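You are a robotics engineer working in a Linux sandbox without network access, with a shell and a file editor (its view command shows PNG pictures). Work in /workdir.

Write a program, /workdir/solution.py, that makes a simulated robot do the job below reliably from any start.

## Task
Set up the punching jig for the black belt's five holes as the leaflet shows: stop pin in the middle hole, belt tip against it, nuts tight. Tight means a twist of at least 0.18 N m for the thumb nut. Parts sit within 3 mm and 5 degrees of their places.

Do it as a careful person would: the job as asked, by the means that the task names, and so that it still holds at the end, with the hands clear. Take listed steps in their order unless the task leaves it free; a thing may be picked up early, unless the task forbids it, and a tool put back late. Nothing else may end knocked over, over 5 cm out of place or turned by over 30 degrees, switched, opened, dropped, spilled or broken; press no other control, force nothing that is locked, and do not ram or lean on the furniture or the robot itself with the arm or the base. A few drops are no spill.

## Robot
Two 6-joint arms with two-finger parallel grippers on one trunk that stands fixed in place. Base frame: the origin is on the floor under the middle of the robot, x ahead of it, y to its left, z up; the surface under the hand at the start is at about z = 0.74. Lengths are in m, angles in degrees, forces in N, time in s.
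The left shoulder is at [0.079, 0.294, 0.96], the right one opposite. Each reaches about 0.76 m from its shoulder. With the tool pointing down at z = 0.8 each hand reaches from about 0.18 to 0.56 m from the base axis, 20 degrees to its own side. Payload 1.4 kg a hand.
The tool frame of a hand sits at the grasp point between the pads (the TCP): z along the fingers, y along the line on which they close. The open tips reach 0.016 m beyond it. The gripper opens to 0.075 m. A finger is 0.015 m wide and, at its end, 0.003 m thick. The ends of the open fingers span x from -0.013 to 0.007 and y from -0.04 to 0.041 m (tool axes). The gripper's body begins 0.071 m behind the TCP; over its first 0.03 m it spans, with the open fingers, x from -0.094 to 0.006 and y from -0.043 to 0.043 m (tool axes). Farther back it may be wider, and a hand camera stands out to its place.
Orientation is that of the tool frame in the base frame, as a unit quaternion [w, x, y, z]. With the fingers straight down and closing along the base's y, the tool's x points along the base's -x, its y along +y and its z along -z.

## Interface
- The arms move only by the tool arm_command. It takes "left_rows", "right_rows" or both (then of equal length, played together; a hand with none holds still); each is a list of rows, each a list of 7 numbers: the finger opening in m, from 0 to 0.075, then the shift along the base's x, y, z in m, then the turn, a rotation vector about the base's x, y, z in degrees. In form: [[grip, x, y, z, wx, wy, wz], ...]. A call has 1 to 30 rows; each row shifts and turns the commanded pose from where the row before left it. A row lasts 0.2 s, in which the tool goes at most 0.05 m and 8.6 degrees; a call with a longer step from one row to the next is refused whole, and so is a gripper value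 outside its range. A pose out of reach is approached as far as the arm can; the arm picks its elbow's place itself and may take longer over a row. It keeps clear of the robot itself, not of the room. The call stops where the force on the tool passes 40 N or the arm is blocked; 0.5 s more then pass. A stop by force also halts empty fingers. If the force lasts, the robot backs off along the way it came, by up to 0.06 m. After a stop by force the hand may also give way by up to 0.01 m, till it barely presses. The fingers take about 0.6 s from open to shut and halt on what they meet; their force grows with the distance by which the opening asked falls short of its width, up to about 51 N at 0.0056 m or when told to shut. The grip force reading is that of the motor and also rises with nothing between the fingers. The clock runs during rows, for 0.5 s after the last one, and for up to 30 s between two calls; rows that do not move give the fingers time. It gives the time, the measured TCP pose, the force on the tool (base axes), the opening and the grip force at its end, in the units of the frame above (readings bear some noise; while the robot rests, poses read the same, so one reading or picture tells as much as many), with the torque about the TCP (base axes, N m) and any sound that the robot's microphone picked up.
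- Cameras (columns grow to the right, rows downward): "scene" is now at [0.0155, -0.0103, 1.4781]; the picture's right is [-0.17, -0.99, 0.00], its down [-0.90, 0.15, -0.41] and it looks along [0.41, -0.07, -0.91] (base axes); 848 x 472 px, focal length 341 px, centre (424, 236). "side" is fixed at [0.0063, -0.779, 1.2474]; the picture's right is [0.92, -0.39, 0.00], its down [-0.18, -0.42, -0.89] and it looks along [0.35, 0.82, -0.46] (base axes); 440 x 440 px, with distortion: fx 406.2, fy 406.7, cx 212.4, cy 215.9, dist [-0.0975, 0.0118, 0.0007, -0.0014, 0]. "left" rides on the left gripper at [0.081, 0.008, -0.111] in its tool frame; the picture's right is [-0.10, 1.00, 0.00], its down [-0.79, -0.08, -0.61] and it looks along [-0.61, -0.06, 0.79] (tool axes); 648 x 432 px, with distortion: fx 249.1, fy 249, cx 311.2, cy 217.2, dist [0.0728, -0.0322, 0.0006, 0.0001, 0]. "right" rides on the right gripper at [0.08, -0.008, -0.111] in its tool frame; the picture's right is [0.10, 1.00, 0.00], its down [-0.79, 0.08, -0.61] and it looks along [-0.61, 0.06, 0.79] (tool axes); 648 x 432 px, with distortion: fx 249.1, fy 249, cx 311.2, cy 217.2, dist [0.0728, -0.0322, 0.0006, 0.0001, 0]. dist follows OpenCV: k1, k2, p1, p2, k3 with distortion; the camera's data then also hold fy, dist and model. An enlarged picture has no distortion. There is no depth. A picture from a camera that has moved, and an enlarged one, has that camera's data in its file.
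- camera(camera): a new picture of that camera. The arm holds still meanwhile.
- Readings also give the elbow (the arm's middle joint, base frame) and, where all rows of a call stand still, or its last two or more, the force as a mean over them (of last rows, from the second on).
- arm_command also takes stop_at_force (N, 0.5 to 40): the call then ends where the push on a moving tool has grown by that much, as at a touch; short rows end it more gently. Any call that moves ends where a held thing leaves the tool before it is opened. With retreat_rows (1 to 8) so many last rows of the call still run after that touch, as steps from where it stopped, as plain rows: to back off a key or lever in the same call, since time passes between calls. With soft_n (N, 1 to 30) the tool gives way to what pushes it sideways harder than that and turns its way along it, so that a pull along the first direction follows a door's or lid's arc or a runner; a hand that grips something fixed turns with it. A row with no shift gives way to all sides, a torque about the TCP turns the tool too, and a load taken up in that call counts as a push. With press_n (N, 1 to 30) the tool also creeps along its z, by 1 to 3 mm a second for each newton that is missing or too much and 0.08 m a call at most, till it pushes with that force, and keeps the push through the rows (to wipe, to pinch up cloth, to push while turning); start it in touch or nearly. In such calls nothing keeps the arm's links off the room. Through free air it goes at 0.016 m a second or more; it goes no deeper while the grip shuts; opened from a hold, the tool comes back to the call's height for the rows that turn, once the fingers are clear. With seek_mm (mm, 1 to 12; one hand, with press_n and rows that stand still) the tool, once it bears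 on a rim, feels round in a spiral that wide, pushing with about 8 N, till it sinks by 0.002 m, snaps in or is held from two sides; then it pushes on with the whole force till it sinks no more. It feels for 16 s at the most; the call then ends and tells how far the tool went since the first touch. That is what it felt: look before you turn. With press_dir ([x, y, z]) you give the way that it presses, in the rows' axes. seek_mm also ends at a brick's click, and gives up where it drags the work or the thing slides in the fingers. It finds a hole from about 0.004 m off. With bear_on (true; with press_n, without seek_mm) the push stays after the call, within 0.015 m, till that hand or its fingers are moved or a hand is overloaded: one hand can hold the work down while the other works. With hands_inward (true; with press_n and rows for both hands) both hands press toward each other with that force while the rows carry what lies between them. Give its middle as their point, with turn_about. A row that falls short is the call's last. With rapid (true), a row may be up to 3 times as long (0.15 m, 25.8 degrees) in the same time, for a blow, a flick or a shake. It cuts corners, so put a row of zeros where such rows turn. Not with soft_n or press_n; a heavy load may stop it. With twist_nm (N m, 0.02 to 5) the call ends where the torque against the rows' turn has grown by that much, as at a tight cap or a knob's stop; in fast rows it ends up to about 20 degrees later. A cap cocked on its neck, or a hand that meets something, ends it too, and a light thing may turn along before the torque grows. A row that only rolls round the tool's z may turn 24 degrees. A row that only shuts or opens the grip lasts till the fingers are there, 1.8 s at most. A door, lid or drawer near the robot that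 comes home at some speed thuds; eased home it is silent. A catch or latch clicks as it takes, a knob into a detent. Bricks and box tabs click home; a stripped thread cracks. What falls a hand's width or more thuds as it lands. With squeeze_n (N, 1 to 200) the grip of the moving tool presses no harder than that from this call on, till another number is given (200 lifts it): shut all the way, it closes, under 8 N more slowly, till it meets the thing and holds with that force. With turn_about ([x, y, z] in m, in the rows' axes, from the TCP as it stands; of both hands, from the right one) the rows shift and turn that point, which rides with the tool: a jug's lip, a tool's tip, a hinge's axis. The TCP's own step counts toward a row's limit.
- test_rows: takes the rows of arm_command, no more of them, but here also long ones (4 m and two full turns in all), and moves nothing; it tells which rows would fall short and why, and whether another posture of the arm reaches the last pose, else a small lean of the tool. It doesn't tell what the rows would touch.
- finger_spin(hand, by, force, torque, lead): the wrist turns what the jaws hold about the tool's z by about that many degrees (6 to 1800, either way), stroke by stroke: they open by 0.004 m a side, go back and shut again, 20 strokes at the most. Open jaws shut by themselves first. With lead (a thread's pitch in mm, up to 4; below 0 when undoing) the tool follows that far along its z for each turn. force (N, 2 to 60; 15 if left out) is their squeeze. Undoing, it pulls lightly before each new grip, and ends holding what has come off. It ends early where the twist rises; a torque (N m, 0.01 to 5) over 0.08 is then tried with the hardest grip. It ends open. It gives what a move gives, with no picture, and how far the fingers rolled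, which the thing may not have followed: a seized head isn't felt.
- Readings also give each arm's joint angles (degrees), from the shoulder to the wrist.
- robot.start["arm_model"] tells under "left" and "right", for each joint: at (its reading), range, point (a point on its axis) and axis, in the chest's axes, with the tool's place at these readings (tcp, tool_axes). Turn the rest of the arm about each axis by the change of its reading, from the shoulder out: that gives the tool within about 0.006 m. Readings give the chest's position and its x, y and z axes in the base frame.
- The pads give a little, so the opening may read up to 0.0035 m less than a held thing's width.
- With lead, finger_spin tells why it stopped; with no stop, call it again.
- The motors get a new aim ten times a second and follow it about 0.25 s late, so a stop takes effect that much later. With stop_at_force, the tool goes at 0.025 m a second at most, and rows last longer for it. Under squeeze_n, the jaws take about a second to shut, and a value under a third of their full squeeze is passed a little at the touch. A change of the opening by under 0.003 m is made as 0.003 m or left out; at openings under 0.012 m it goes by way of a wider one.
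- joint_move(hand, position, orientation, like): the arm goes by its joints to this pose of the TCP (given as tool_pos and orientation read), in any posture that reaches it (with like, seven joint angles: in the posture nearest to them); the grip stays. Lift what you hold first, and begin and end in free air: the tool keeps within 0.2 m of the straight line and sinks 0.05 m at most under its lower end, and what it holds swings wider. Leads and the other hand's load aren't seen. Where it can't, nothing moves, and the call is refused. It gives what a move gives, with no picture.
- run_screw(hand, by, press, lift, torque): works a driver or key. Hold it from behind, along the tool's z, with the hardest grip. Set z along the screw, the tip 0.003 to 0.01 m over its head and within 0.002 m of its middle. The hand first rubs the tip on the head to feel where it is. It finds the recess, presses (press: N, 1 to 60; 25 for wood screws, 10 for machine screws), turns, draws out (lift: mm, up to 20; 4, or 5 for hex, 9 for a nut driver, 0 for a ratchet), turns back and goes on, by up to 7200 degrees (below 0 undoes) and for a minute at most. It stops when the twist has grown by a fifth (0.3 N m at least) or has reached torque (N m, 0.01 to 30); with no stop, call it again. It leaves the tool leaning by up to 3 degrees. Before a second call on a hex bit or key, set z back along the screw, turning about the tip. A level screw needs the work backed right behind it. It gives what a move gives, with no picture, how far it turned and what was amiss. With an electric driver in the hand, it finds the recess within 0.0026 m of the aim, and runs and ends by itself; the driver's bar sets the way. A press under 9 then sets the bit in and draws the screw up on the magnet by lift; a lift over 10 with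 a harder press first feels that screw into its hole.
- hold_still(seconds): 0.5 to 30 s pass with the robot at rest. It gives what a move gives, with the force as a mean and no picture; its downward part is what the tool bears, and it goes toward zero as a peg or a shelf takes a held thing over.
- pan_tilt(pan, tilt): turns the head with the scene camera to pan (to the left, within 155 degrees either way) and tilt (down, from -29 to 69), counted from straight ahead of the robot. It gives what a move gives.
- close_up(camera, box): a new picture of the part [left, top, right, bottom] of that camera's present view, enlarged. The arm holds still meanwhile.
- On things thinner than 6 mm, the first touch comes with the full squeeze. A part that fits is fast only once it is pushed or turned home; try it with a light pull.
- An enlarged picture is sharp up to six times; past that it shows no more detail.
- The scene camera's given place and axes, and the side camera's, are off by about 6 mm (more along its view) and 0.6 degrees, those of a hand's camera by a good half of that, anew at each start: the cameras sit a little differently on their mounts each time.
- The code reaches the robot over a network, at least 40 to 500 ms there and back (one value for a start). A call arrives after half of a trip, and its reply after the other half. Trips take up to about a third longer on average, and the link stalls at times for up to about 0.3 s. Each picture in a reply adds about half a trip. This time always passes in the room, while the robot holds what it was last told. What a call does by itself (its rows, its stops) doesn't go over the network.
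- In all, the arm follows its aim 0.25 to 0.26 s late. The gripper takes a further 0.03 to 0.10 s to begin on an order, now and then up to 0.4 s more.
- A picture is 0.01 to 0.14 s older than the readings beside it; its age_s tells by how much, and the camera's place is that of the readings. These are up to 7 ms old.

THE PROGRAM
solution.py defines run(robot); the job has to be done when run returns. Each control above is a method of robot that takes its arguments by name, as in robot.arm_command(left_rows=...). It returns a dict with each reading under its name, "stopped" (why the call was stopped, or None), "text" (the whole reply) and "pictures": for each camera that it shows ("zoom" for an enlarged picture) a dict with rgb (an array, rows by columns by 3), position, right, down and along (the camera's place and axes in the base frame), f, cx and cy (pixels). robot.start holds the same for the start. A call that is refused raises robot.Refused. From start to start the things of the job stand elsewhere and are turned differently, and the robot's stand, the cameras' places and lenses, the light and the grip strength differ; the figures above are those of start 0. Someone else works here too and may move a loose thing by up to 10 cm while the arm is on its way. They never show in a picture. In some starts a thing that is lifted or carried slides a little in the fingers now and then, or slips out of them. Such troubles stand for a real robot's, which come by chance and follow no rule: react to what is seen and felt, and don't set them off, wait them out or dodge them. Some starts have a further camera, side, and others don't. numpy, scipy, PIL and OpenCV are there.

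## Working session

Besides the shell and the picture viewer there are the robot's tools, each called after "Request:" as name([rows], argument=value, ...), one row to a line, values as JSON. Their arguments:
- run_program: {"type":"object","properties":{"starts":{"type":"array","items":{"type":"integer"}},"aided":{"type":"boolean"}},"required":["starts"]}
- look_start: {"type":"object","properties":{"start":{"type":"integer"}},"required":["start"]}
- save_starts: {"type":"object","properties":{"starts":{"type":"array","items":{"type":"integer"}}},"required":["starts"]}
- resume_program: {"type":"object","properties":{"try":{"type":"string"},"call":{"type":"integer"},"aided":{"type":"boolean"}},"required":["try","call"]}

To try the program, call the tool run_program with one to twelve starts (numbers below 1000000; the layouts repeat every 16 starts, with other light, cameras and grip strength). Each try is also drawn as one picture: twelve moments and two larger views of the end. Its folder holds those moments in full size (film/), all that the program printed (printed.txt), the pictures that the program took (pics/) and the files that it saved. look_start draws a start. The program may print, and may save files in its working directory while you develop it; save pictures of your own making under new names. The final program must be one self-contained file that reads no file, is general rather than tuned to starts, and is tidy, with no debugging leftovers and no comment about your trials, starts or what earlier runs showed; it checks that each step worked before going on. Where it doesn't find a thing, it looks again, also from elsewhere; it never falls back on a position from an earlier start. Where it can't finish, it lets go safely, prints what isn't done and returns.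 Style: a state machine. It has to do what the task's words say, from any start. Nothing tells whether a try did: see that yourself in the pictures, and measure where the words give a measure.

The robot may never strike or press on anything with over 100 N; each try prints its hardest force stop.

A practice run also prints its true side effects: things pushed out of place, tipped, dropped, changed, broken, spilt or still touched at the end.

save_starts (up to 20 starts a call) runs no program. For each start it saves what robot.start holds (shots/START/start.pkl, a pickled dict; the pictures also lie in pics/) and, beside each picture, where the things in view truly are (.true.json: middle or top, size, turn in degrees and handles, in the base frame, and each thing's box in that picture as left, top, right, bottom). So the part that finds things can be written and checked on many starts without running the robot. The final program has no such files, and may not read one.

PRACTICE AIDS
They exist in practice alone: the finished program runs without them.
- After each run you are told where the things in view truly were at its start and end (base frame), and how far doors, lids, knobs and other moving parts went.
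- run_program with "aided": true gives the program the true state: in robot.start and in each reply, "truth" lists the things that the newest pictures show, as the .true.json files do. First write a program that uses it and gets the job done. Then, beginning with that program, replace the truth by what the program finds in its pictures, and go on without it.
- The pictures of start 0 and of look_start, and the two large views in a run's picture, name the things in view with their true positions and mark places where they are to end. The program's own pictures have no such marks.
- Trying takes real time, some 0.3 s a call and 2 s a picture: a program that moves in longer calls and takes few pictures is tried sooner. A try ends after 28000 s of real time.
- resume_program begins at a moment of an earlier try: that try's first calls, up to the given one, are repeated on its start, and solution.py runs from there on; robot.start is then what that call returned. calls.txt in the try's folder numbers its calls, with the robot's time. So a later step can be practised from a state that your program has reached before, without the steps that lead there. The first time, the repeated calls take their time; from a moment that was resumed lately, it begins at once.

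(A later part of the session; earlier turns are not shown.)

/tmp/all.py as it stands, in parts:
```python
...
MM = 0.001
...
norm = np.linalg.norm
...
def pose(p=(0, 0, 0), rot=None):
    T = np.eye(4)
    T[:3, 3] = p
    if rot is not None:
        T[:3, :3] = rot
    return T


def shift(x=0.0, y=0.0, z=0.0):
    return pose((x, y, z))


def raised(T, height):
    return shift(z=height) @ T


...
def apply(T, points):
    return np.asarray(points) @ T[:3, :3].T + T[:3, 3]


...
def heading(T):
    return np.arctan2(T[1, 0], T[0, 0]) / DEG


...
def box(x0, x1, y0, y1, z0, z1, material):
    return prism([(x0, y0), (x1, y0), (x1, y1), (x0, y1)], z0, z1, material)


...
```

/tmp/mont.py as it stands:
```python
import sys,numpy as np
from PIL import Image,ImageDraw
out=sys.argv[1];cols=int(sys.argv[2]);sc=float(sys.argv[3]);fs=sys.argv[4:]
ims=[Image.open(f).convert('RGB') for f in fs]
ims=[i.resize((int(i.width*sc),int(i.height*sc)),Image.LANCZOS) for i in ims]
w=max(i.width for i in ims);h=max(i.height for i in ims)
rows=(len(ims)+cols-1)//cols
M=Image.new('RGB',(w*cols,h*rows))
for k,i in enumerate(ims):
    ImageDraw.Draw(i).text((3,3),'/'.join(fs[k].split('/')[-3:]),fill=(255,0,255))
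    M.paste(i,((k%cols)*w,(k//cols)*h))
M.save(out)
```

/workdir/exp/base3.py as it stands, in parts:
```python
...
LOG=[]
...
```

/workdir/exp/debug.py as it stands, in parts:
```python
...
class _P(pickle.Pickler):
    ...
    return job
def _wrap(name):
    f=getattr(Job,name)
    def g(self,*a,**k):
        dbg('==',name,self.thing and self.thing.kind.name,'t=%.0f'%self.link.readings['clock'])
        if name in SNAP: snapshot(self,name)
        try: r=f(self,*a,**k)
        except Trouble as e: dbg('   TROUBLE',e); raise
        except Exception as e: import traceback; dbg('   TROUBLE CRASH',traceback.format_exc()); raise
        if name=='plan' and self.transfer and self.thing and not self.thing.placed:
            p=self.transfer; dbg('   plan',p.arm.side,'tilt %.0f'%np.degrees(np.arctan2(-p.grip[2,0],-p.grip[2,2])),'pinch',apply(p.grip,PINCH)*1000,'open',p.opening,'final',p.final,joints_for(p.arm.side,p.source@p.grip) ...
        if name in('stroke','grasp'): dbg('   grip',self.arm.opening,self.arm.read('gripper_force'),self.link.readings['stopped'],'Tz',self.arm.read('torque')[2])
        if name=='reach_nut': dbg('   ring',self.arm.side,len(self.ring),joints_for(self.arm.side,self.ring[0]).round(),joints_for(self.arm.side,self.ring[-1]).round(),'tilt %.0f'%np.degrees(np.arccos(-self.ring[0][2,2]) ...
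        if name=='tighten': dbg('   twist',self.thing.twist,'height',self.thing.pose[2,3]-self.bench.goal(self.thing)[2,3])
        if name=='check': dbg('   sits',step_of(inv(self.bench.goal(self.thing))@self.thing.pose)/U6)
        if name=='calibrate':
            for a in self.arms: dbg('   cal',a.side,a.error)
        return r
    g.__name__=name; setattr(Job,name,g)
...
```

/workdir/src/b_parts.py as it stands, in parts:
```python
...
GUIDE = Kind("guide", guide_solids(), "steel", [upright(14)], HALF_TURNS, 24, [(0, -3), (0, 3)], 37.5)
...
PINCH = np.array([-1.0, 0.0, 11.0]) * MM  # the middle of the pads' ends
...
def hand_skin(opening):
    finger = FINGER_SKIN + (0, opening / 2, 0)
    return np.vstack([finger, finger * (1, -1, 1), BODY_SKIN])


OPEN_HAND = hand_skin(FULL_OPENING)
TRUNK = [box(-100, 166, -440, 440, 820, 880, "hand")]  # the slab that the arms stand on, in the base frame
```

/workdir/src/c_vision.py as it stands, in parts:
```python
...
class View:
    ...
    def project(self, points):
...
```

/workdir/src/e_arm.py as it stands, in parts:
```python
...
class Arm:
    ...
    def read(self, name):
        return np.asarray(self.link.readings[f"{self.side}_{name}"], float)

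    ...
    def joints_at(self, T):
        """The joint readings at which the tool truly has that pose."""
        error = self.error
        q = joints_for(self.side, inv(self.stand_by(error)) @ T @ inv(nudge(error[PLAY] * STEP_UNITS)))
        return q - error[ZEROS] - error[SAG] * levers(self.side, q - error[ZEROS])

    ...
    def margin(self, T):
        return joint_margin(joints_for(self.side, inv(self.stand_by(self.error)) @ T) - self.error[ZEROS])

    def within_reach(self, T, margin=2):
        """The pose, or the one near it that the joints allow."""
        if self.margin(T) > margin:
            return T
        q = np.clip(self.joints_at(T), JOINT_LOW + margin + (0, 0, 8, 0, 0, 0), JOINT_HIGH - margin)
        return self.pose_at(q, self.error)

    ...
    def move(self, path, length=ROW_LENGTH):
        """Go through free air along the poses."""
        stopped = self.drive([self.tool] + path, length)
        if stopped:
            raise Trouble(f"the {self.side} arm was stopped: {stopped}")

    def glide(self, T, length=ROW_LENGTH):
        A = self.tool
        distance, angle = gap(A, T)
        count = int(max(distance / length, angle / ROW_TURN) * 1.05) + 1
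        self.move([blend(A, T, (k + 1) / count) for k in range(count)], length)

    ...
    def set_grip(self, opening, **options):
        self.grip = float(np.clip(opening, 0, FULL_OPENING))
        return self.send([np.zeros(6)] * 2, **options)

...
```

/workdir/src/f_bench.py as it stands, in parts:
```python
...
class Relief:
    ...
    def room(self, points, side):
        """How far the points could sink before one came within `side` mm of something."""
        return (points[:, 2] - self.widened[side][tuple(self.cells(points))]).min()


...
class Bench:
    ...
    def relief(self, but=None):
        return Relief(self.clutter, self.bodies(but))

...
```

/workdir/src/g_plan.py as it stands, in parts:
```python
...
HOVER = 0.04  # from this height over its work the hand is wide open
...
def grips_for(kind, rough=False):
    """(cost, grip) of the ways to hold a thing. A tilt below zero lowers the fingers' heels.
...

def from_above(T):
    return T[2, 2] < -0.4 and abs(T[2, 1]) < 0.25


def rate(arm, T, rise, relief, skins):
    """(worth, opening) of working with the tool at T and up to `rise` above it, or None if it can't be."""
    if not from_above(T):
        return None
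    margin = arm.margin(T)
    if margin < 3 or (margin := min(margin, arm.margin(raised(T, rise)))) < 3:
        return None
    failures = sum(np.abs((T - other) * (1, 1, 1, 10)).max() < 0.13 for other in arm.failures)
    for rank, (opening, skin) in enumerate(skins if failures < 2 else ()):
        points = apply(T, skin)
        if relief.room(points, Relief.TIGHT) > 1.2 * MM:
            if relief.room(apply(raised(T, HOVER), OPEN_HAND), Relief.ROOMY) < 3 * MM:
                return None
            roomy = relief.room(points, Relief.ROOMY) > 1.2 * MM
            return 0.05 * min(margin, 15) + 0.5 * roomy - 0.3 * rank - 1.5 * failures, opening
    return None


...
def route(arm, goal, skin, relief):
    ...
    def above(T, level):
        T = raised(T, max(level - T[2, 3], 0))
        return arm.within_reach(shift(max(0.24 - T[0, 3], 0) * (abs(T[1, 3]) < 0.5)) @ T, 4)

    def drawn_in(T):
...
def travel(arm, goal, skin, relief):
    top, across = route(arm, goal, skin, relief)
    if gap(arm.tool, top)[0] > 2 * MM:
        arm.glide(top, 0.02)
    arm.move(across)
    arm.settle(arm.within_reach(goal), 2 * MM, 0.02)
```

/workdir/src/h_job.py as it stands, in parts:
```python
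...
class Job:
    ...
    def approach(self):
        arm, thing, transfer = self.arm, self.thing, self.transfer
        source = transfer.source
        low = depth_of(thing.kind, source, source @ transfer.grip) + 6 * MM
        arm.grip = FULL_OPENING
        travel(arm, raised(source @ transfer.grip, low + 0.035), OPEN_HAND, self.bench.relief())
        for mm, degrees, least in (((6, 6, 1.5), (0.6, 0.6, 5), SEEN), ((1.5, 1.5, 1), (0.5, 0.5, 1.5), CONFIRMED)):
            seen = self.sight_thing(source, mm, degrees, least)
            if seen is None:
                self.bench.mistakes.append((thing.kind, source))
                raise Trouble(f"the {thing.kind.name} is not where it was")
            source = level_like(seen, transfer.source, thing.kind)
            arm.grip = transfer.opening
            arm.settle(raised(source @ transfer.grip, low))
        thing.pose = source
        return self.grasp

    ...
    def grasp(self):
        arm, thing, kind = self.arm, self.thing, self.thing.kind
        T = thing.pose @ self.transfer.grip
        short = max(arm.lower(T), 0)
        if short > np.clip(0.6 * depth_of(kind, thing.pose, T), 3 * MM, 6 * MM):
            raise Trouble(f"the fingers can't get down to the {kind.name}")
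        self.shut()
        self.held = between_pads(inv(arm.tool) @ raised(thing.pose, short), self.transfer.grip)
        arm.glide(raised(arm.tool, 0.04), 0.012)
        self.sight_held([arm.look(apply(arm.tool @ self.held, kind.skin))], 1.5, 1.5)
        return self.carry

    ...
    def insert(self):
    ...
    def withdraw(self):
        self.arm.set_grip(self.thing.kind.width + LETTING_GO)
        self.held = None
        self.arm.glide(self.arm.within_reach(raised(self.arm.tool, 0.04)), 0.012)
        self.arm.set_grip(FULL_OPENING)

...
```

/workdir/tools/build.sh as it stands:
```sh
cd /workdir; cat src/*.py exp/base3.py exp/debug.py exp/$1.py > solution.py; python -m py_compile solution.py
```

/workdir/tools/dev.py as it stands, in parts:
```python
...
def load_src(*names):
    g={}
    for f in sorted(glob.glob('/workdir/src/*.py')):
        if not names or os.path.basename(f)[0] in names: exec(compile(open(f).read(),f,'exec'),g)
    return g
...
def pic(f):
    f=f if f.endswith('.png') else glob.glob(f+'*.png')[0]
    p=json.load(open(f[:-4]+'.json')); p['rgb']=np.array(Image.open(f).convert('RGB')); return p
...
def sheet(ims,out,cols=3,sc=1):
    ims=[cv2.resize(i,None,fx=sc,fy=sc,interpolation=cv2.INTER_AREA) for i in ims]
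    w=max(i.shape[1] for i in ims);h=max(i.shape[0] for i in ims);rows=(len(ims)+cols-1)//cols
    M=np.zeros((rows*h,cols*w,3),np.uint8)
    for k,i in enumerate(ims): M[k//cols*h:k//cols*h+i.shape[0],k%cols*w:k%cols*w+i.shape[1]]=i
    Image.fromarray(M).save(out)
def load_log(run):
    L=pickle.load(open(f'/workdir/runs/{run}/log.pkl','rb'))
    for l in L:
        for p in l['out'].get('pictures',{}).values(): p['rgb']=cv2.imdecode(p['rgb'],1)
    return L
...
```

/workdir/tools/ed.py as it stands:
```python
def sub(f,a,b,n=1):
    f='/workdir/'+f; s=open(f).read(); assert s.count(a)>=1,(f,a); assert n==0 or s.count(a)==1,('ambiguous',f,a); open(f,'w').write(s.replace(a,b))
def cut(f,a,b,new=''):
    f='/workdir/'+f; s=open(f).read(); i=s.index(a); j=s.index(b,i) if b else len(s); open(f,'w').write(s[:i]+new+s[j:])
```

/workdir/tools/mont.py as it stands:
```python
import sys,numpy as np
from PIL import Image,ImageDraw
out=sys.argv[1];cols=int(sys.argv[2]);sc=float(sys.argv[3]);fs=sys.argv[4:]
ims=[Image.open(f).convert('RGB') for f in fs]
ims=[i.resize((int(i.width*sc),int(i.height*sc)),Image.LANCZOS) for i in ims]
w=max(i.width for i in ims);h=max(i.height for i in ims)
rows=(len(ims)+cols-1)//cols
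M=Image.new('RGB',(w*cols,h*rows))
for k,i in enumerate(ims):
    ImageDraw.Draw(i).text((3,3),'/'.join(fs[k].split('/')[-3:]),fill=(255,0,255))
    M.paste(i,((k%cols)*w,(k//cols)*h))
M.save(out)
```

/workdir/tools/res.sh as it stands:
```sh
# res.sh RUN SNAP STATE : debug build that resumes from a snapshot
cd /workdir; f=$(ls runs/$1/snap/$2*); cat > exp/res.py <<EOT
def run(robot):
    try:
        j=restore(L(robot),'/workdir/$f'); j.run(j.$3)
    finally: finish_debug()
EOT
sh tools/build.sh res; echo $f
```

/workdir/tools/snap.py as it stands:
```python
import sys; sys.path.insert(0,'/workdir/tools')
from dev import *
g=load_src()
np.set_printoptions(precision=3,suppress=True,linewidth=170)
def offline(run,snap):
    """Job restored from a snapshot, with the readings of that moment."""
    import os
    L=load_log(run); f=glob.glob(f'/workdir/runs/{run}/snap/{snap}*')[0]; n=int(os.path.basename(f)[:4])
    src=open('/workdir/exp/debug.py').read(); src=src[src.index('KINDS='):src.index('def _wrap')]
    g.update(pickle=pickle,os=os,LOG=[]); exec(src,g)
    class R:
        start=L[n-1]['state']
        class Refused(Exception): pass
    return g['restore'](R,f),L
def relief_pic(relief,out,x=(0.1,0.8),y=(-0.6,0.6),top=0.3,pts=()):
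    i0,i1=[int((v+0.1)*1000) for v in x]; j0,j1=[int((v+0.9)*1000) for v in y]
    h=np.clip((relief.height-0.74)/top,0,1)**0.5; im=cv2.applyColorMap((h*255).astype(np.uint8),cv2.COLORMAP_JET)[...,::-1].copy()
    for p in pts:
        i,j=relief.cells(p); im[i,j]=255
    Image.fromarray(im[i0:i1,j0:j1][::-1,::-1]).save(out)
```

```bash
cd /workdir && grep -v "step" runs/019_start6/debug.txt | head -40; ls runs/019_start6/snap | head; cat > /tmp/g.py <<'EOF'
import sys; sys.path.insert(0,'/workdir/tools')
from snap import *
import snap
run='019_start6'
L=load_log(run); f=sorted(glob.glob(f'/workdir/runs/{run}/snap/*plan*'))[0]; n=int(os.path.basename(f)[:4])
src=open('/workdir/exp/debug.py').read(); src=src[src.index('KINDS='):src.index('def _wrap')]
g.update(pickle=pickle,os=os,LOG=[]); exec(src,g)
class R:
    start=L[n-234-1]['state']
    class Refused(Exception): pass
j=g['restore'](R,f); globals().update({k:v for k,v in g.items() if k not in('L',)})
t=j.bench.things[3]; print(t.pose); rel=j.bench.relief(t); arm=j.arms[0]
for cost,grip in grips_for(GUIDE,True):
    for tu in GUIDE.turns:
        T=t.pose@tu@grip
        if not from_above(T): continue
        if abs(grip[2,1])>0.01 and abs(grip[2,1])<0.2: continue
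        if abs(apply(grip,PINCH)[2]-0.003)>1e-4: continue
        sk=hand_skin(0.031)
        print('%.0f lean %.0f'%(heading(tu),np.degrees(grip[2,1])),'tilt %.0f'%np.degrees(np.arctan2(-grip[2,0],-grip[2,2])),arm.joints_at(T).round(),'m %.0f %.0f'%(arm.margin(T),arm.margin(raised(T,.04))),'room %.0f %.0f'%(1e3*rel.room(apply(T,sk),1),1e3*rel.room(apply(raised(T,.04),OPEN_HAND),6)))
EOF
python /tmp/g.py
```

```text
234 == survey guide t=413
236   settle 0 calls, left [-1.35 -0.83 -1.19 -0.26 -0.02 -0.29]
240   fit 4 S guide q0.16 465 [ 0.39 -5.03  0.23  0.03  0.01 -0.59]
241   fit 5 S guide q0.08 497 [-2.05 -0.46 -0.21  0.02 -0.   -2.21]
241   guesses guide ['0.70@0.291,0.195', '0.70@0.389,-0.078'] -> None
242   fit 6 S guide q0.82 399 [-4.46  3.64 -1.21  0.02  0.34  2.49]
242   guesses guide ['0.43@0.210,0.231', '0.42@0.292,0.193', '0.35@0.242,0.214', '0.34@0.243,0.214', '0.27@0.346,0.160'] -> [0.21 0.23 0.75]
242 == plan guide t=420
242    TROUBLE no way was found to take the guide to its place
242 == recover guide t=420
242 == survey guide t=420
246   fit 10 S guide q0.80 399 [-0.15 -0.23 -0.53 -0.    0.08 -0.02]
247   fit 11 S guide q0.16 463 [-0.48 -3.62  0.08  0.02  0.02  0.79]
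247   guesses guide ['0.70@0.206,0.234', '0.70@0.389,-0.078'] -> [0.21 0.23 0.75]
247 == plan guide t=420
247    TROUBLE no way was found to take the guide to its place
247 == recover guide t=420
247 == survey guide t=420
251   fit 15 S guide q0.79 397 [ 0.02 -0.   -0.53 -0.03  0.09  0.01]
252   fit 16 S guide q0.17 464 [ 0.02 -4.72  0.18  0.04  0.02  0.17]
252   guesses guide ['0.70@0.205,0.234', '0.70@0.389,-0.078'] -> [0.21 0.23 0.75]
252 == plan guide t=420
252    TROUBLE no way was found to take the guide to its place
252 == recover guide t=420
252 == survey guide t=420
256   fit 20 S guide q0.80 397 [ 0.02  0.03 -0.59 -0.03  0.08 -0.  ]
257   fit 21 S guide q0.16 462 [-0.08 -3.69  0.07  0.01  0.03  0.23]
257   guesses guide ['0.70@0.205,0.234', '0.70@0.389,-0.078'] -> [0.21 0.23 0.75]
257 == plan guide t=420
257    TROUBLE no way was found to take the guide to its place
257 == recover guide t=420
257 == survey guide t=420
261   fit 25 S guide q0.79 397 [-0.01 -0.   -0.59 -0.04  0.09  0.  ]
262   fit 26 S guide q0.18 463 [-1.04 -3.32  0.02  0.02 -0.01 -0.86]
262   guesses guide ['0.70@0.205,0.234', '0.70@0.389,-0.078'] -> [0.21 0.23 0.75]
262 == plan guide t=420
262    TROUBLE no way was found to take the guide to its place
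262 == recover guide t=420
262 == survey guide t=420
266   fit 30 S guide q0.79 397 [-0.   -0.   -0.56 -0.02  0.1   0.01]
0234_survey.pkl
0242_plan.pkl
0242_recover.pkl
0242_survey.pkl
0247_plan.pkl
0247_recover.pkl
0247_survey.pkl
0252_plan.pkl
0252_recover.pkl
0252_survey.pkl
[[-0.537 -0.843  0.     0.206]
 [ 0.843 -0.537  0.     0.234]
 [ 0.     0.     1.     0.754]
 [ 0.     0.     0.     1.   ]]
0 lean 0 tilt -0 [ -9.  -6. 168.  16.  -1. 133.] m -16 -16 room -93 -88
180 lean 0 tilt -0 [-28.   9. 153.  17.  -1. -27.] m 7 10 room -54 -88
0 lean -13 tilt -0 [-24. -14. 176.   9.   9. 148.] m -31 -31 room -102 -97
180 lean -13 tilt -0 [-19.  15. 146.  26. -12. -37.] m 14 17 room -15 -79
0 lean 13 tilt -0 [  1.   7. 158.  25.  -8. 123.] m -6 -6 room -79 -79
180 lean 13 tilt -0 [-40.   6. 158.  10.  11. -16.] m 2 5 room -86 -97
0 lean 0 tilt -10 [  3.  -7. 174.   7. -10. 122.] m -14 -9 room -101 -89
180 lean 0 tilt -10 [-32.  18. 144.  25.   3. -23.] m 16 18 room -5 -88
0 lean -13 tilt -10 [-11. -20. 183.  -2.  -0. 134.] m -23 -17 room -111 -98
180 lean -13 tilt -10 [-24.  23. 138.  33.  -7. -33.] m 22 24 room 4 -79
0 lean 13 tilt -10 [ 10.   6. 163.  17. -16. 114.] m -3 0 room -92 -80
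180 lean 13 tilt -10 [-41.  16. 149.  20.  14. -12.] m 11 14 room -76 -96
0 lean 0 tilt 10 [-18.   1. 161.  25.   5. 143.] m -26 -26 room -84 -88
180 lean 0 tilt 10 [-23.   0. 161.   9.  -7. -32.] m -1 3 room -68 -89
0 lean -13 tilt 10 [-32.  -4. 167.  20.  15. 159.] m -42 -42 room -97 -97
180 lean -13 tilt 10 [-13.   9. 153.  19. -18. -42.] m 7 11 room -40 -81
0 lean 13 tilt 10 [ -8.  10. 152.  33.  -2. 131.] m -14 -14 room -65 -79
180 lean 13 tilt 10 [-36.  -4. 167.   1.   7. -22.] m -7 -3 room -88 -98
0 lean 0 tilt -20 [ 17.   0. 177.  -4. -21. 108.] m -17 -13 room -108 -90
180 lean 0 tilt -20 [-35.  27. 136.  34.   6. -19.] m 24 26 room 5 -88
0 lean -13 tilt -20 [ 10.  -4. 189. -26. -15. 115.] m -29 -21 room -117 -99
180 lean -13 tilt -20 [-28.  31. 130.  41.  -2. -30.] m 30 31 room 6 -79
0 lean 13 tilt -20 [ 21.  11. 166.  10. -24. 104.] m -6 -4 room -103 -81
180 lean 13 tilt -20 [-43.  26. 139.  30.  16.  -8.] m 21 22 room -70 -96
0 lean 0 tilt 20 [-25.   9. 152.  34.   9. 151.] m -34 -34 room -72 -88
180 lean 0 tilt 20 [-16.  -7. 168.   2. -15. -38.] m -8 -3 room -82 -90
0 lean -13 tilt 20 [-37.   6. 157.  30.  17. 167.] m -50 -50 room -91 -96
180 lean -13 tilt 20 [ -6.   4. 159.  13. -25. -47.] m 1 5 room -66 -81
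0 lean 13 tilt 20 [-15.  16. 145.  41.   3. 138.] m -21 -21 room -44 -78
180 lean 13 tilt 20 [-31. -13. 176.  -8.   1. -28.] m -16 -10 room -97 -99
0 lean 0 tilt -30 [ 32.  15. 177. -14. -32.  93.] m -17 -15 room -119 -90
180 lean 0 tilt -30 [-37.  37. 127.  44.   9. -16.] m 33 34 room 10 -88
0 lean -13 tilt -30 [ 32.  33. 188. -57. -31.  93.] m -28 -24 room -129 -97
180 lean -13 tilt -30 [-31.  40. 122.  49.   1. -27.] m 38 31 room 6 -79
0 lean 13 tilt -30 [ 32.  20. 167.   4. -32.  92.] m -7 -6 room -123 -81
180 lean 13 tilt -30 [-43.  36. 130.  40.  17.  -5.] m 30 31 room -8 -95
0 lean 0 tilt 30 [-29.  18. 144.  44.  12. 157.] m -40 -40 room -59 -89
180 lean 0 tilt 30 [ -6. -11. 175.  -5. -25. -46.] m -15 -9 room -87 -91
0 lean -13 tilt 30 [-40.  17. 148.  41.  18. 173.] m -56 -56 room -83 -95
180 lean -13 tilt 30 [  3.   2. 164.   7. -34. -54.] m -4 -0 room -90 -82
0 lean 13 tilt 30 [-20.  23. 138.  49.   7. 144.] m -27 -27 room -18 -80
180 lean 13 tilt 30 [-21. -21. 184. -16. -10. -36.] m -24 -17 room -105 -98
0 lean 0 tilt 38 [-32.  25. 137.  52.  14. 162.] m -45 -45 room -41 -89
180 lean 0 tilt 38 [  4. -10. 179. -11. -34. -53.] m -19 -13 room -104 -91
0 lean -13 tilt 38 [-42.  25. 140.  49.  19. 177.] m -60 -60 room -74 -96
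180 lean -13 tilt 38 [ 11.   3. 167.   4. -41. -61.] m -7 -3 room -111 -82
0 lean 13 tilt 38 [-24.  30. 131.  56.  10. 148.] m -31 -31 room 5 -80
180 lean 13 tilt 38 [ -9. -20. 189. -26. -21. -44.] m -29 -21 room -111 -98
0 lean 0 tilt 45 [-34.  32. 131.  59.  15. 165.] m -48 -48 room -29 -89
180 lean 0 tilt 45 [ 14.  -4. 180. -16. -44. -63.] m -20 -15 room -123 -92
0 lean -13 tilt 45 [-42.  32. 133.  56.  18. 180.] m -63 -63 room -69 -96
180 lean -13 tilt 45 [ 19.   7. 168.   2. -48. -68.] m -8 -5 room -129 -89
0 lean 13 tilt 45 [-27.  36. 126.  62.  11. 151.] m -34 -34 room 4 -82
180 lean 13 tilt 45 [  5.  33. 194. -83. -35. -55.] m -34 -24 room -129 -98
0 lean 0 tilt -38 [ 42.  28. 175. -17. -39.  80.] m -15 -14 room -135 -95
180 lean 0 tilt -38 [-38.  44. 120.  51.  10. -14.] m 36 29 room 5 -88
0 lean -13 tilt -38 [ 46.  40. 183. -47. -41.  75.] m -23 -23 room -144 -109
180 lean -13 tilt -38 [-33.  47. 116.  55.   4. -25.] m 32 25 room -4 -79
0 lean 13 tilt -38 [ 40.  30. 165.   2. -37.  83.] m -5 -6 room -139 -97
180 lean 13 tilt -38 [-43.  44. 122.  49.  18.  -2.] m 38 31 room -4 -96
0 lean 0 tilt -45 [ 50.  39. 170. -14. -44.  69.] m -10 -12 room -149 -109
180 lean 0 tilt -45 [-39.  51. 113.  58.  12. -11.] m 30 23 room -9 -88
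0 lean -13 tilt -45 [ 54.  45. 176. -34. -47.  61.] m -16 -18 room -158 -123
180 lean -13 tilt -45 [-35.  53. 110.  61.   6. -23.] m 26 20 room -18 -81
0 lean 13 tilt -45 [ 47.  39. 163.   2. -42.  74.] m -3 -4 room -153 -117
180 lean 13 tilt -45 [-43.  51. 115.  56.  18.   0.] m 31 25 room -18 -96
0 lean 0 tilt -52 [ 55.  48. 165.  -8. -48.  58.] m -5 -8 room -163 -123
180 lean 0 tilt -52 [-40.  58. 107.  64.  13.  -9.] m 23 18 room -23 -91
0 lean -13 tilt -52 [ 59.  51. 169. -20. -52.  49.] m -9 -13 room -171 -136
180 lean -13 tilt -52 [-37.  59. 105.  67.   7. -21.] m 20 15 room -31 -81
0 lean 13 tilt -52 [ 52.  48. 159.   5. -46.  65.] m 1 -2 room -166 -130
180 lean 13 tilt -52 [-43.  58. 109.  63.  18.   3.] m 24 19 room -31 -95
0 lean 0 tilt 52 [-36.  39. 124.  65.  16. 168.] m -51 -51 room -8 -92
180 lean 0 tilt 52 [ 24.   6. 180. -18. -53. -75.] m -20 -16 room -142 -102
0 lean -13 tilt 52 [ -43.   39.  127.   64.   18. -177.] m -60 -60 room -62 -95
180 lean -13 tilt 52 [ 26.  14. 168.   2. -55. -78.] m -8 -6 room -148 -108
0 lean 13 tilt 52 [-30.  42. 120.  69.  13. 155.] m -38 -38 room -8 -82
180 lean 13 tilt 52 [  20.   80.  194. -122.  -49.  -70.] m -36 -25 room -148 -108
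0 lean 0 tilt 60 [-37.  47. 117.  73.  16. 172.] m -55 -55 room -23 -92
180 lean 0 tilt 60 [ 36.  20. 176. -12. -62. -94.] m -16 -14 room -163 -123
0 lean -13 tilt 60 [ -43.   47.  119.   72.   18. -174.] m -57 -57 room -50 -95
180 lean -13 tilt 60 [ 35.  24. 166.   6. -61. -93.] m -6 -5 room -168 -128
0 lean 13 tilt 60 [-32.  49. 114.  76.  14. 158.] m -41 -41 room -28 -82
180 lean 13 tilt 60 [ 37.  31. 185. -43. -62. -97.] m -25 -23 room -168 -128
```

```bash
cd /workdir && cat > tools/moved.py <<'EOF'
"""moved.py RUN.. : things whose known place changed between plan snapshots"""
import sys,glob,pickle,os,numpy as np
class D:
    def __setstate__(s,d): s.__dict__.update(d)
class U(pickle.Unpickler):
    def persistent_load(s,p): return D if p[0]=='c' else p
    def find_class(s,m,n):
        try: return super().find_class(m,n)
        except Exception: return D
for run in sys.argv[1:]:
  for d in sorted(glob.glob(f'/workdir/runs/{run}_*')):
    last={}; out=[]
    for f in sorted(glob.glob(d+'/snap/*plan*')):
        try: j=U(open(f,'rb')).load()
        except Exception as e: continue
        for k,t in enumerate(j['bench'].things):
            if t.pose is not None and not t.placed:
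                p=t.pose[:3,3]; yaw=np.degrees(np.arctan2(t.pose[1,0],t.pose[0,0]))
                if k in last and np.linalg.norm(p-last[k][0])>0.012: out.append('%s %s(%.3f,%.3f)->(%.3f,%.3f,%.3f) d%.0f'%(os.path.basename(f)[:4],t.kind[1],*last[k][0][:2],*p,1e3*np.linalg.norm(p-last[k][0])))
                last[k]=(p,yaw)
    print(os.path.basename(d),*out[:6],sep=' | ')
EOF
python tools/moved.py 016 017 018; cat > /tmp/lay.py <<'EOF'
import json,glob
for s in range(16):
    seen={}
    for f in glob.glob(f'/workdir/shots/{s}/pics/*.true.json'):
        for x in json.load(open(f))['things']: seen[(x['name'],tuple(x['centre']))]=x
    print(s,' '.join('%s(%.2f,%.2f)'%(x['name'].split()[-1][:4],*x['centre'][:2]) for x in sorted(seen.values(),key=lambda x:x['name']) if x['name'] in('punching pad','stop pin','pointed belt blank','punch guide','striking bar','thumb nut')))
EOF
python /tmp/lay.py
```

```text
016_start0
016_start13
016_start2
016_start4
017_start0 | 0216 belt(0.242,-0.085)->(0.260,-0.101,0.769) d24
017_start10
017_start13
017_start15
017_start3 | 0081 pad(0.470,0.149)->(0.490,0.238,0.743) d91 | 0121 pad(0.490,0.238)->(0.359,0.049,0.743) d229
017_start4
017_start6
017_start7
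018_start1 | 0165 stop pin(0.380,-0.282)->(0.309,-0.299,0.748) d73 | 0572 thumb nut(0.346,-0.245)->(0.412,-0.075,0.799) d190 | 1070 striking bar(0.502,0.248)->(0.557,0.305,0.749) d79
018_start10
018_start13 | 0153 stop pin(0.488,-0.389)->(0.391,-0.395,0.748) d97 | 0197 stop pin(0.391,-0.395)->(0.361,-0.252,0.748) d146
018_start15
018_start3 | 0295 thumb nut(0.351,-0.193)->(0.320,-0.257,0.747) d71 | 0867 striking bar(0.558,0.057)->(0.361,0.051,0.750) d197
018_start4
018_start6
018_start7 | 0153 stop pin(0.378,-0.166)->(0.312,-0.250,0.747) d106
0 blan(0.24,-0.08) guid(0.27,0.25) pad(0.46,0.28) pin(0.42,-0.26) bar(0.49,0.17) nut(0.33,-0.18) nut(0.26,-0.36)
1 blan(0.31,-0.05) guid(0.29,0.20) pad(0.58,0.36) pin(0.38,-0.28) bar(0.51,0.24) nut(0.35,-0.25) nut(0.28,-0.23)
2 blan(0.29,-0.12) guid(0.26,0.14) pad(0.39,0.08) pin(0.41,-0.36) bar(0.49,0.16) nut(0.30,-0.33) nut(0.32,-0.43)
3 blan(0.30,-0.20) guid(0.30,0.13) pad(0.47,0.15) pin(0.54,-0.26) bar(0.56,0.06) nut(0.35,-0.19) nut(0.34,-0.41)
4 blan(0.25,0.01) guid(0.32,0.25) pad(0.45,0.33) pin(0.32,-0.10) bar(0.51,0.09) nut(0.18,-0.15) nut(0.37,-0.34)
5 blan(0.24,-0.07) guid(0.33,0.17) pad(0.55,0.32) pin(0.48,-0.21) bar(0.48,0.20) nut(0.29,-0.26) nut(0.40,-0.36)
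6 blan(0.25,-0.10) guid(0.30,0.20) pad(0.53,0.26) pin(0.54,-0.20) bar(0.46,0.14) nut(0.27,-0.31) nut(0.36,-0.45)
7 blan(0.25,0.01) guid(0.26,0.29) pad(0.47,0.23) pin(0.38,-0.16) bar(0.52,0.39) nut(0.29,-0.18) nut(0.36,-0.31)
8 blan(0.27,-0.05) guid(0.39,0.23) pad(0.56,0.07) pin(0.42,-0.22) bar(0.58,0.32) nut(0.39,-0.34) nut(0.32,-0.28)
9 blan(0.32,0.04) guid(0.38,0.30) pad(0.45,0.15) pin(0.28,-0.11) bar(0.53,0.26) nut(0.31,-0.23) nut(0.45,-0.33)
10 blan(0.58,-0.47) guid(0.25,-0.06) pad(0.46,0.13) pin(0.37,-0.42) bar(0.48,0.23) nut(0.19,-0.23) nut(0.37,-0.46)
11 blan(0.33,-0.03) guid(0.29,0.20) pad(0.54,0.07) pin(0.47,-0.25) bar(0.47,0.27) nut(0.36,-0.25) nut(0.24,-0.25)
12 blan(0.28,0.04) guid(0.33,0.30) pad(0.46,0.23) pin(0.33,-0.25) bar(0.56,0.13) nut(0.35,-0.16) nut(0.46,-0.39)
13 blan(0.32,-0.13) guid(0.35,0.09) pad(0.53,0.14) pin(0.49,-0.39) bar(0.58,0.12) nut(0.42,-0.15) nut(0.32,-0.43)
14 blan(0.22,0.01) guid(0.33,0.27) pad(0.48,0.05) pin(0.25,-0.14) bar(0.48,0.29) nut(0.29,-0.26) nut(0.19,-0.26)
15 blan(0.32,-0.12) guid(0.36,0.18) pad(0.60,0.07) pin(0.43,-0.25) bar(0.61,0.29) nut(0.38,-0.19) nut(0.34,-0.35)
```

```bash
cd /workdir && ls runs/019_start6 runs/019_start6/film | head -40; ls start0/pics; python tools/mont.py /tmp/m.png 2 1.6 start0/pics/000_side.png shots/4/pics/000_side.png 2>&1 | tail -1; ls shots/4/pics shots/14/pics
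```

```text
runs/019_start6:
calls.txt
debug.txt
film
film.png
fits
fits.pkl
log.pkl
pics
printed.txt
snap
solution.py

runs/019_start6/film:
00_0s.png
01_29s.png
02_68s.png
03_104s.png
04_150s.png
05_188s.png
06_265s.png
07_329s.png
08_426s.png
09_442s.png
10_463s.png
11_470s.png
000_left.json
000_left.png
000_right.json
000_right.png
000_scene.json
000_scene.png
000_side.json
000_side.png
shots/14/pics:
000_left.json
000_left.png
000_left.true.json
000_right.json
000_right.png
000_right.true.json
000_scene.json
000_scene.png
000_scene.true.json
000_side.json
000_side.png
000_side.true.json

shots/4/pics:
000_left.json
000_left.png
000_left.true.json
000_right.json
000_right.png
000_right.true.json
000_scene.json
000_scene.png
000_scene.true.json
000_side.json
000_side.png
000_side.true.json
```

View /workdir/runs/019_start6/film.png

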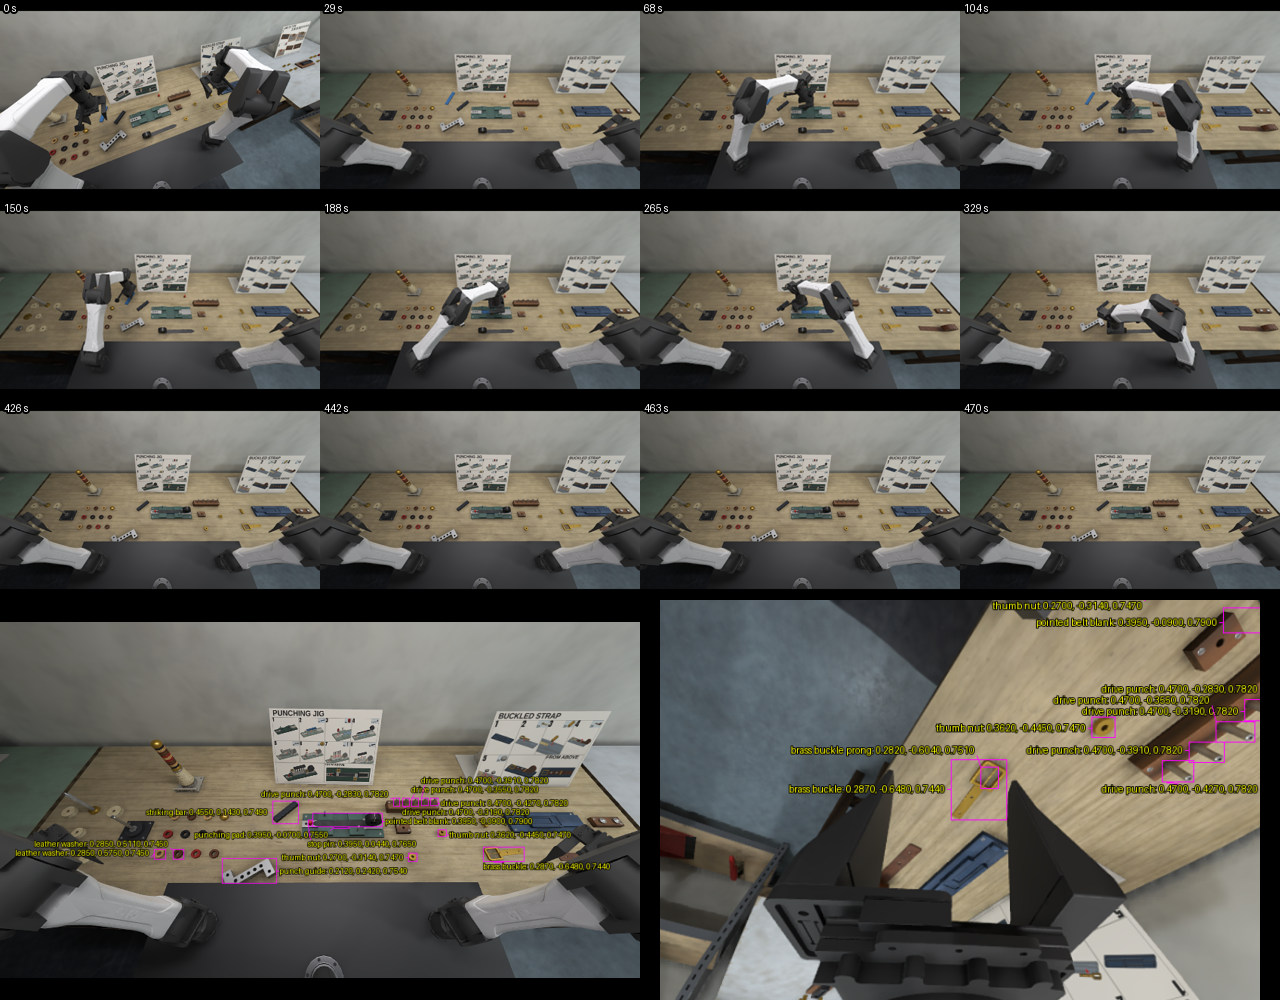

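```bash
cd /workdir && cat > /tmp/edge.py <<'EOF'
import sys; sys.path.insert(0,'/workdir/tools')
from dev import *
g=load_src()
ims=[]
for f in ('start0/pics/000_side.png','shots/4/pics/000_side.png','shots/4/pics/000_right.png','shots/14/pics/000_right.png'):
    v=g['View'](pic('/workdir/'+f)); im=cv2.resize(v.rgb,None,fx=1.5,fy=1.5)
    for x,c in ((0.10,(255,0,0)),(0.14,(0,255,0)),(0.18,(0,0,255))):
        uv=v.project([(x,y,0.74) for y in np.arange(-0.7,0.5,0.02)])
        for p in uv: cv2.circle(im,tuple(int(a) for a in (p+.5)*1.5),1,c,-1)
    ims.append(im)
sheet(ims,'/tmp/m.png',2,0.8)
EOF
python /tmp/edge.py
```

```text
(no output)
```

View /tmp/m.png

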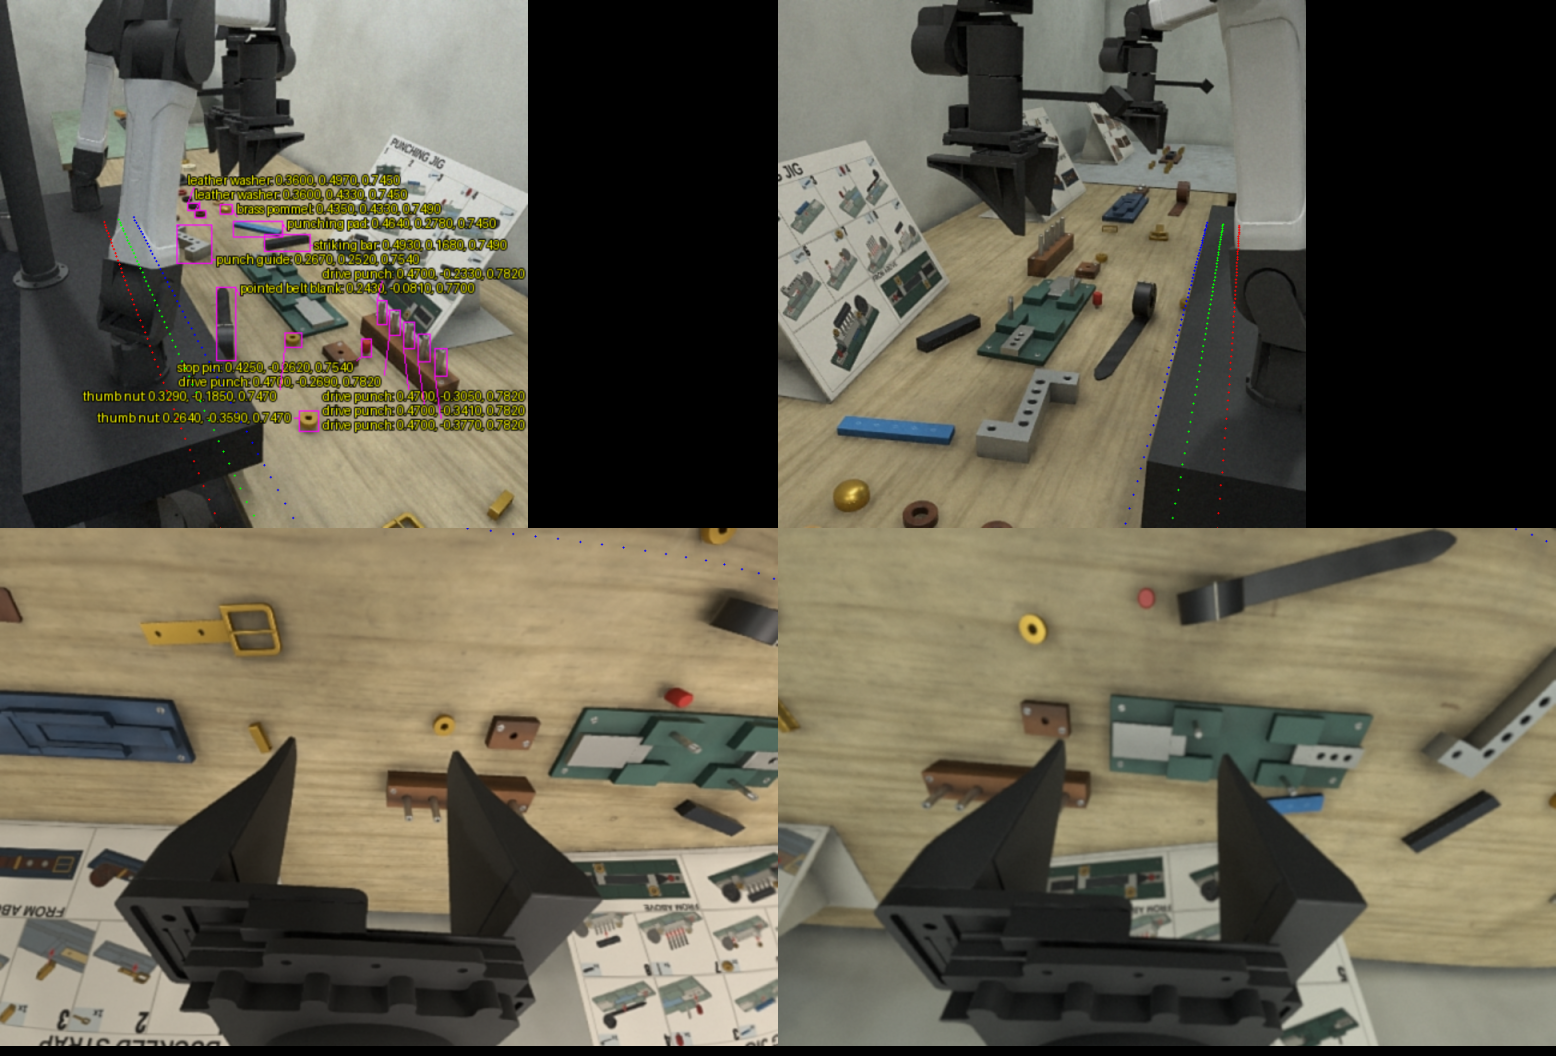

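```bash
cd /workdir && cat > /tmp/e2.py <<'EOF'
import sys; sys.path.insert(0,'/workdir/tools')
from ed import *
sub('src/b_parts.py','''TRUNK = [box(-100, 166, -440, 440, 820, 880, "hand")]  # the slab that the arms stand on, in the base frame''','''
# the slab that the arms stand on, in the base frame
TRUNK_EDGE = 0.166
TRUNK = [box(-100, TRUNK_EDGE / MM, -440, 440, 820, 880, "hand")]''')
sub('src/g_plan.py','''def from_above(T):''','''def hovering(T, height):
    """The tool's pose that high over T, and away from the trunk's edge."""
    return shift(max(TRUNK_EDGE + 0.078 - T[0, 3], 0) * (abs(T[1, 3]) < 0.5), 0, height) @ T


def from_above(T):''')
sub('src/g_plan.py','apply(raised(T, HOVER), OPEN_HAND)','apply(hovering(T, HOVER), OPEN_HAND)')
sub('src/g_plan.py','''        T = raised(T, max(level - T[2, 3], 0))
        return arm.within_reach(shift(max(0.24 - T[0, 3], 0) * (abs(T[1, 3]) < 0.5)) @ T, 4)
''','''        return arm.within_reach(hovering(T, max(level - T[2, 3], 0)), 4)
''')
sub('src/h_job.py','travel(arm, raised(source @ transfer.grip, low + 0.035)','travel(arm, hovering(source @ transfer.grip, low + 0.035)')
sub('src/h_job.py','''            arm.grip = transfer.opening
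''','''            if arm.grip != transfer.opening:
                arm.set_grip(transfer.opening)
''')
sub('src/h_job.py','''        arm.glide(raised(arm.tool, 0.04), 0.012)
        self.sight_held''','''        out = max(TRUNK_EDGE + 0.012 - apply(thing.pose, kind.skin)[:, 0].min(), 0)
        arm.move([raised(arm.tool, 0.04), shift(out, 0, 0.04) @ arm.tool], 0.012)
        self.sight_held''')
sub('src/h_job.py','''        self.arm.glide(self.arm.within_reach(raised(self.arm.tool, 0.04)), 0.012)
''','''        self.arm.move([self.arm.within_reach(over(self.arm.tool, HOVER)) for over in (raised, hovering)], 0.012)
''')
EOF
python /tmp/e2.py; sh tools/res.sh 018_start6 0234 survey
```

```text
runs/018_start6/snap/0234_survey.pkl
```

Request:
resume_program(try="018_start6", call=234)

```text
start 6: the program ran to its end; ended at 1958 s after 812 calls; force stops 0; side effects: none; picture: runs/020_start6/film.png
truly, at the start (base frame, m): punching pad middle [0.529, 0.256, 0.745], turned 159.0 degrees; stop pin middle [0.539, -0.197, 0.754], turned 135.0 degrees; pointed belt blank middle [0.252, -0.105, 0.77], turned 91.0 degrees; punch guide middle [0.297, 0.203, 0.754], turned 122.0 degrees; drive punch middle [0.47, -0.283, 0.782], turned -90.0 degrees; drive punch middle [0.47, -0.319, 0.782], turned -90.0 degrees; drive punch middle [0.47, -0.355, 0.782], turned -90.0 degrees; drive punch middle [0.47, -0.391, 0.782], turned -90.0 degrees; drive punch middle [0.47, -0.427, 0.782], turned -90.0 degrees; striking bar middle [0.455, 0.143, 0.749], turned 135.0 degrees; thumb nut middle [0.27, -0.314, 0.747], turned 129.0 degrees; thumb nut middle [0.362, -0.445, 0.747], turned -104.0 degrees; brass buckle prong middle [0.282, -0.604, 0.751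], turned to -0.0 degrees (shut 0.0, open 75.0); leather washer middle [0.36, 0.383, 0.745], turned -90.0 degrees; brass buckle middle [0.287, -0.648, 0.744], turned -84.0 degrees; leather washer middle [0.285, 0.383, 0.745], turned -90.0 degrees
truly, at the end (base frame, m): punching pad middle [0.395, -0.07, 0.755], turned 90.0 degrees; stop pin middle [0.395, 0.044, 0.765], turned -13.0 degrees; pointed belt blank middle [0.395, -0.09, 0.79], turned -90.0 degrees; punch guide middle [0.395, -0.07, 0.778], turned -90.0 degrees; drive punch middle [0.395, -0.026, 0.799], turned 120.0 degrees; drive punch middle [0.395, -0.048, 0.799], turned 120.0 degrees; drive punch middle [0.395, -0.07, 0.799], turned 105.0 degrees; drive punch middle [0.395, -0.092, 0.799], turned 105.0 degrees; drive punch middle [0.395, -0.114, 0.799], turned -45.0 degrees; striking bar middle [0.396, -0.07, 0.837], turned 90.0 degrees; thumb nut middle [0.426, -0.01, 0.799], turned -18.0 degrees; thumb nut middle [0.364, -0.13, 0.799], turned 118.0 degrees; leather washer middle [0.285, 0.575, 0.745], turned -90.0 degrees; leather washer middle [0.285, 0.511, 0.745], turned -90.0 degrees; brass buckle prong middle [0.282, -0.604, 0.751], turned to -0.0 degrees (shut 0.0, open 75.0); brass buckle middle [0.287, -0.648, 0.744], turned -84.0 degrees
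truly, parts that move: brass buckle prong turns from 0 (shut) to 75 (open) degrees: -0 at the start, -0 to -0 on the way, -0 at the end
grasp: the fingers can't get down to the guide
check: the thumb nut does not sit right
```

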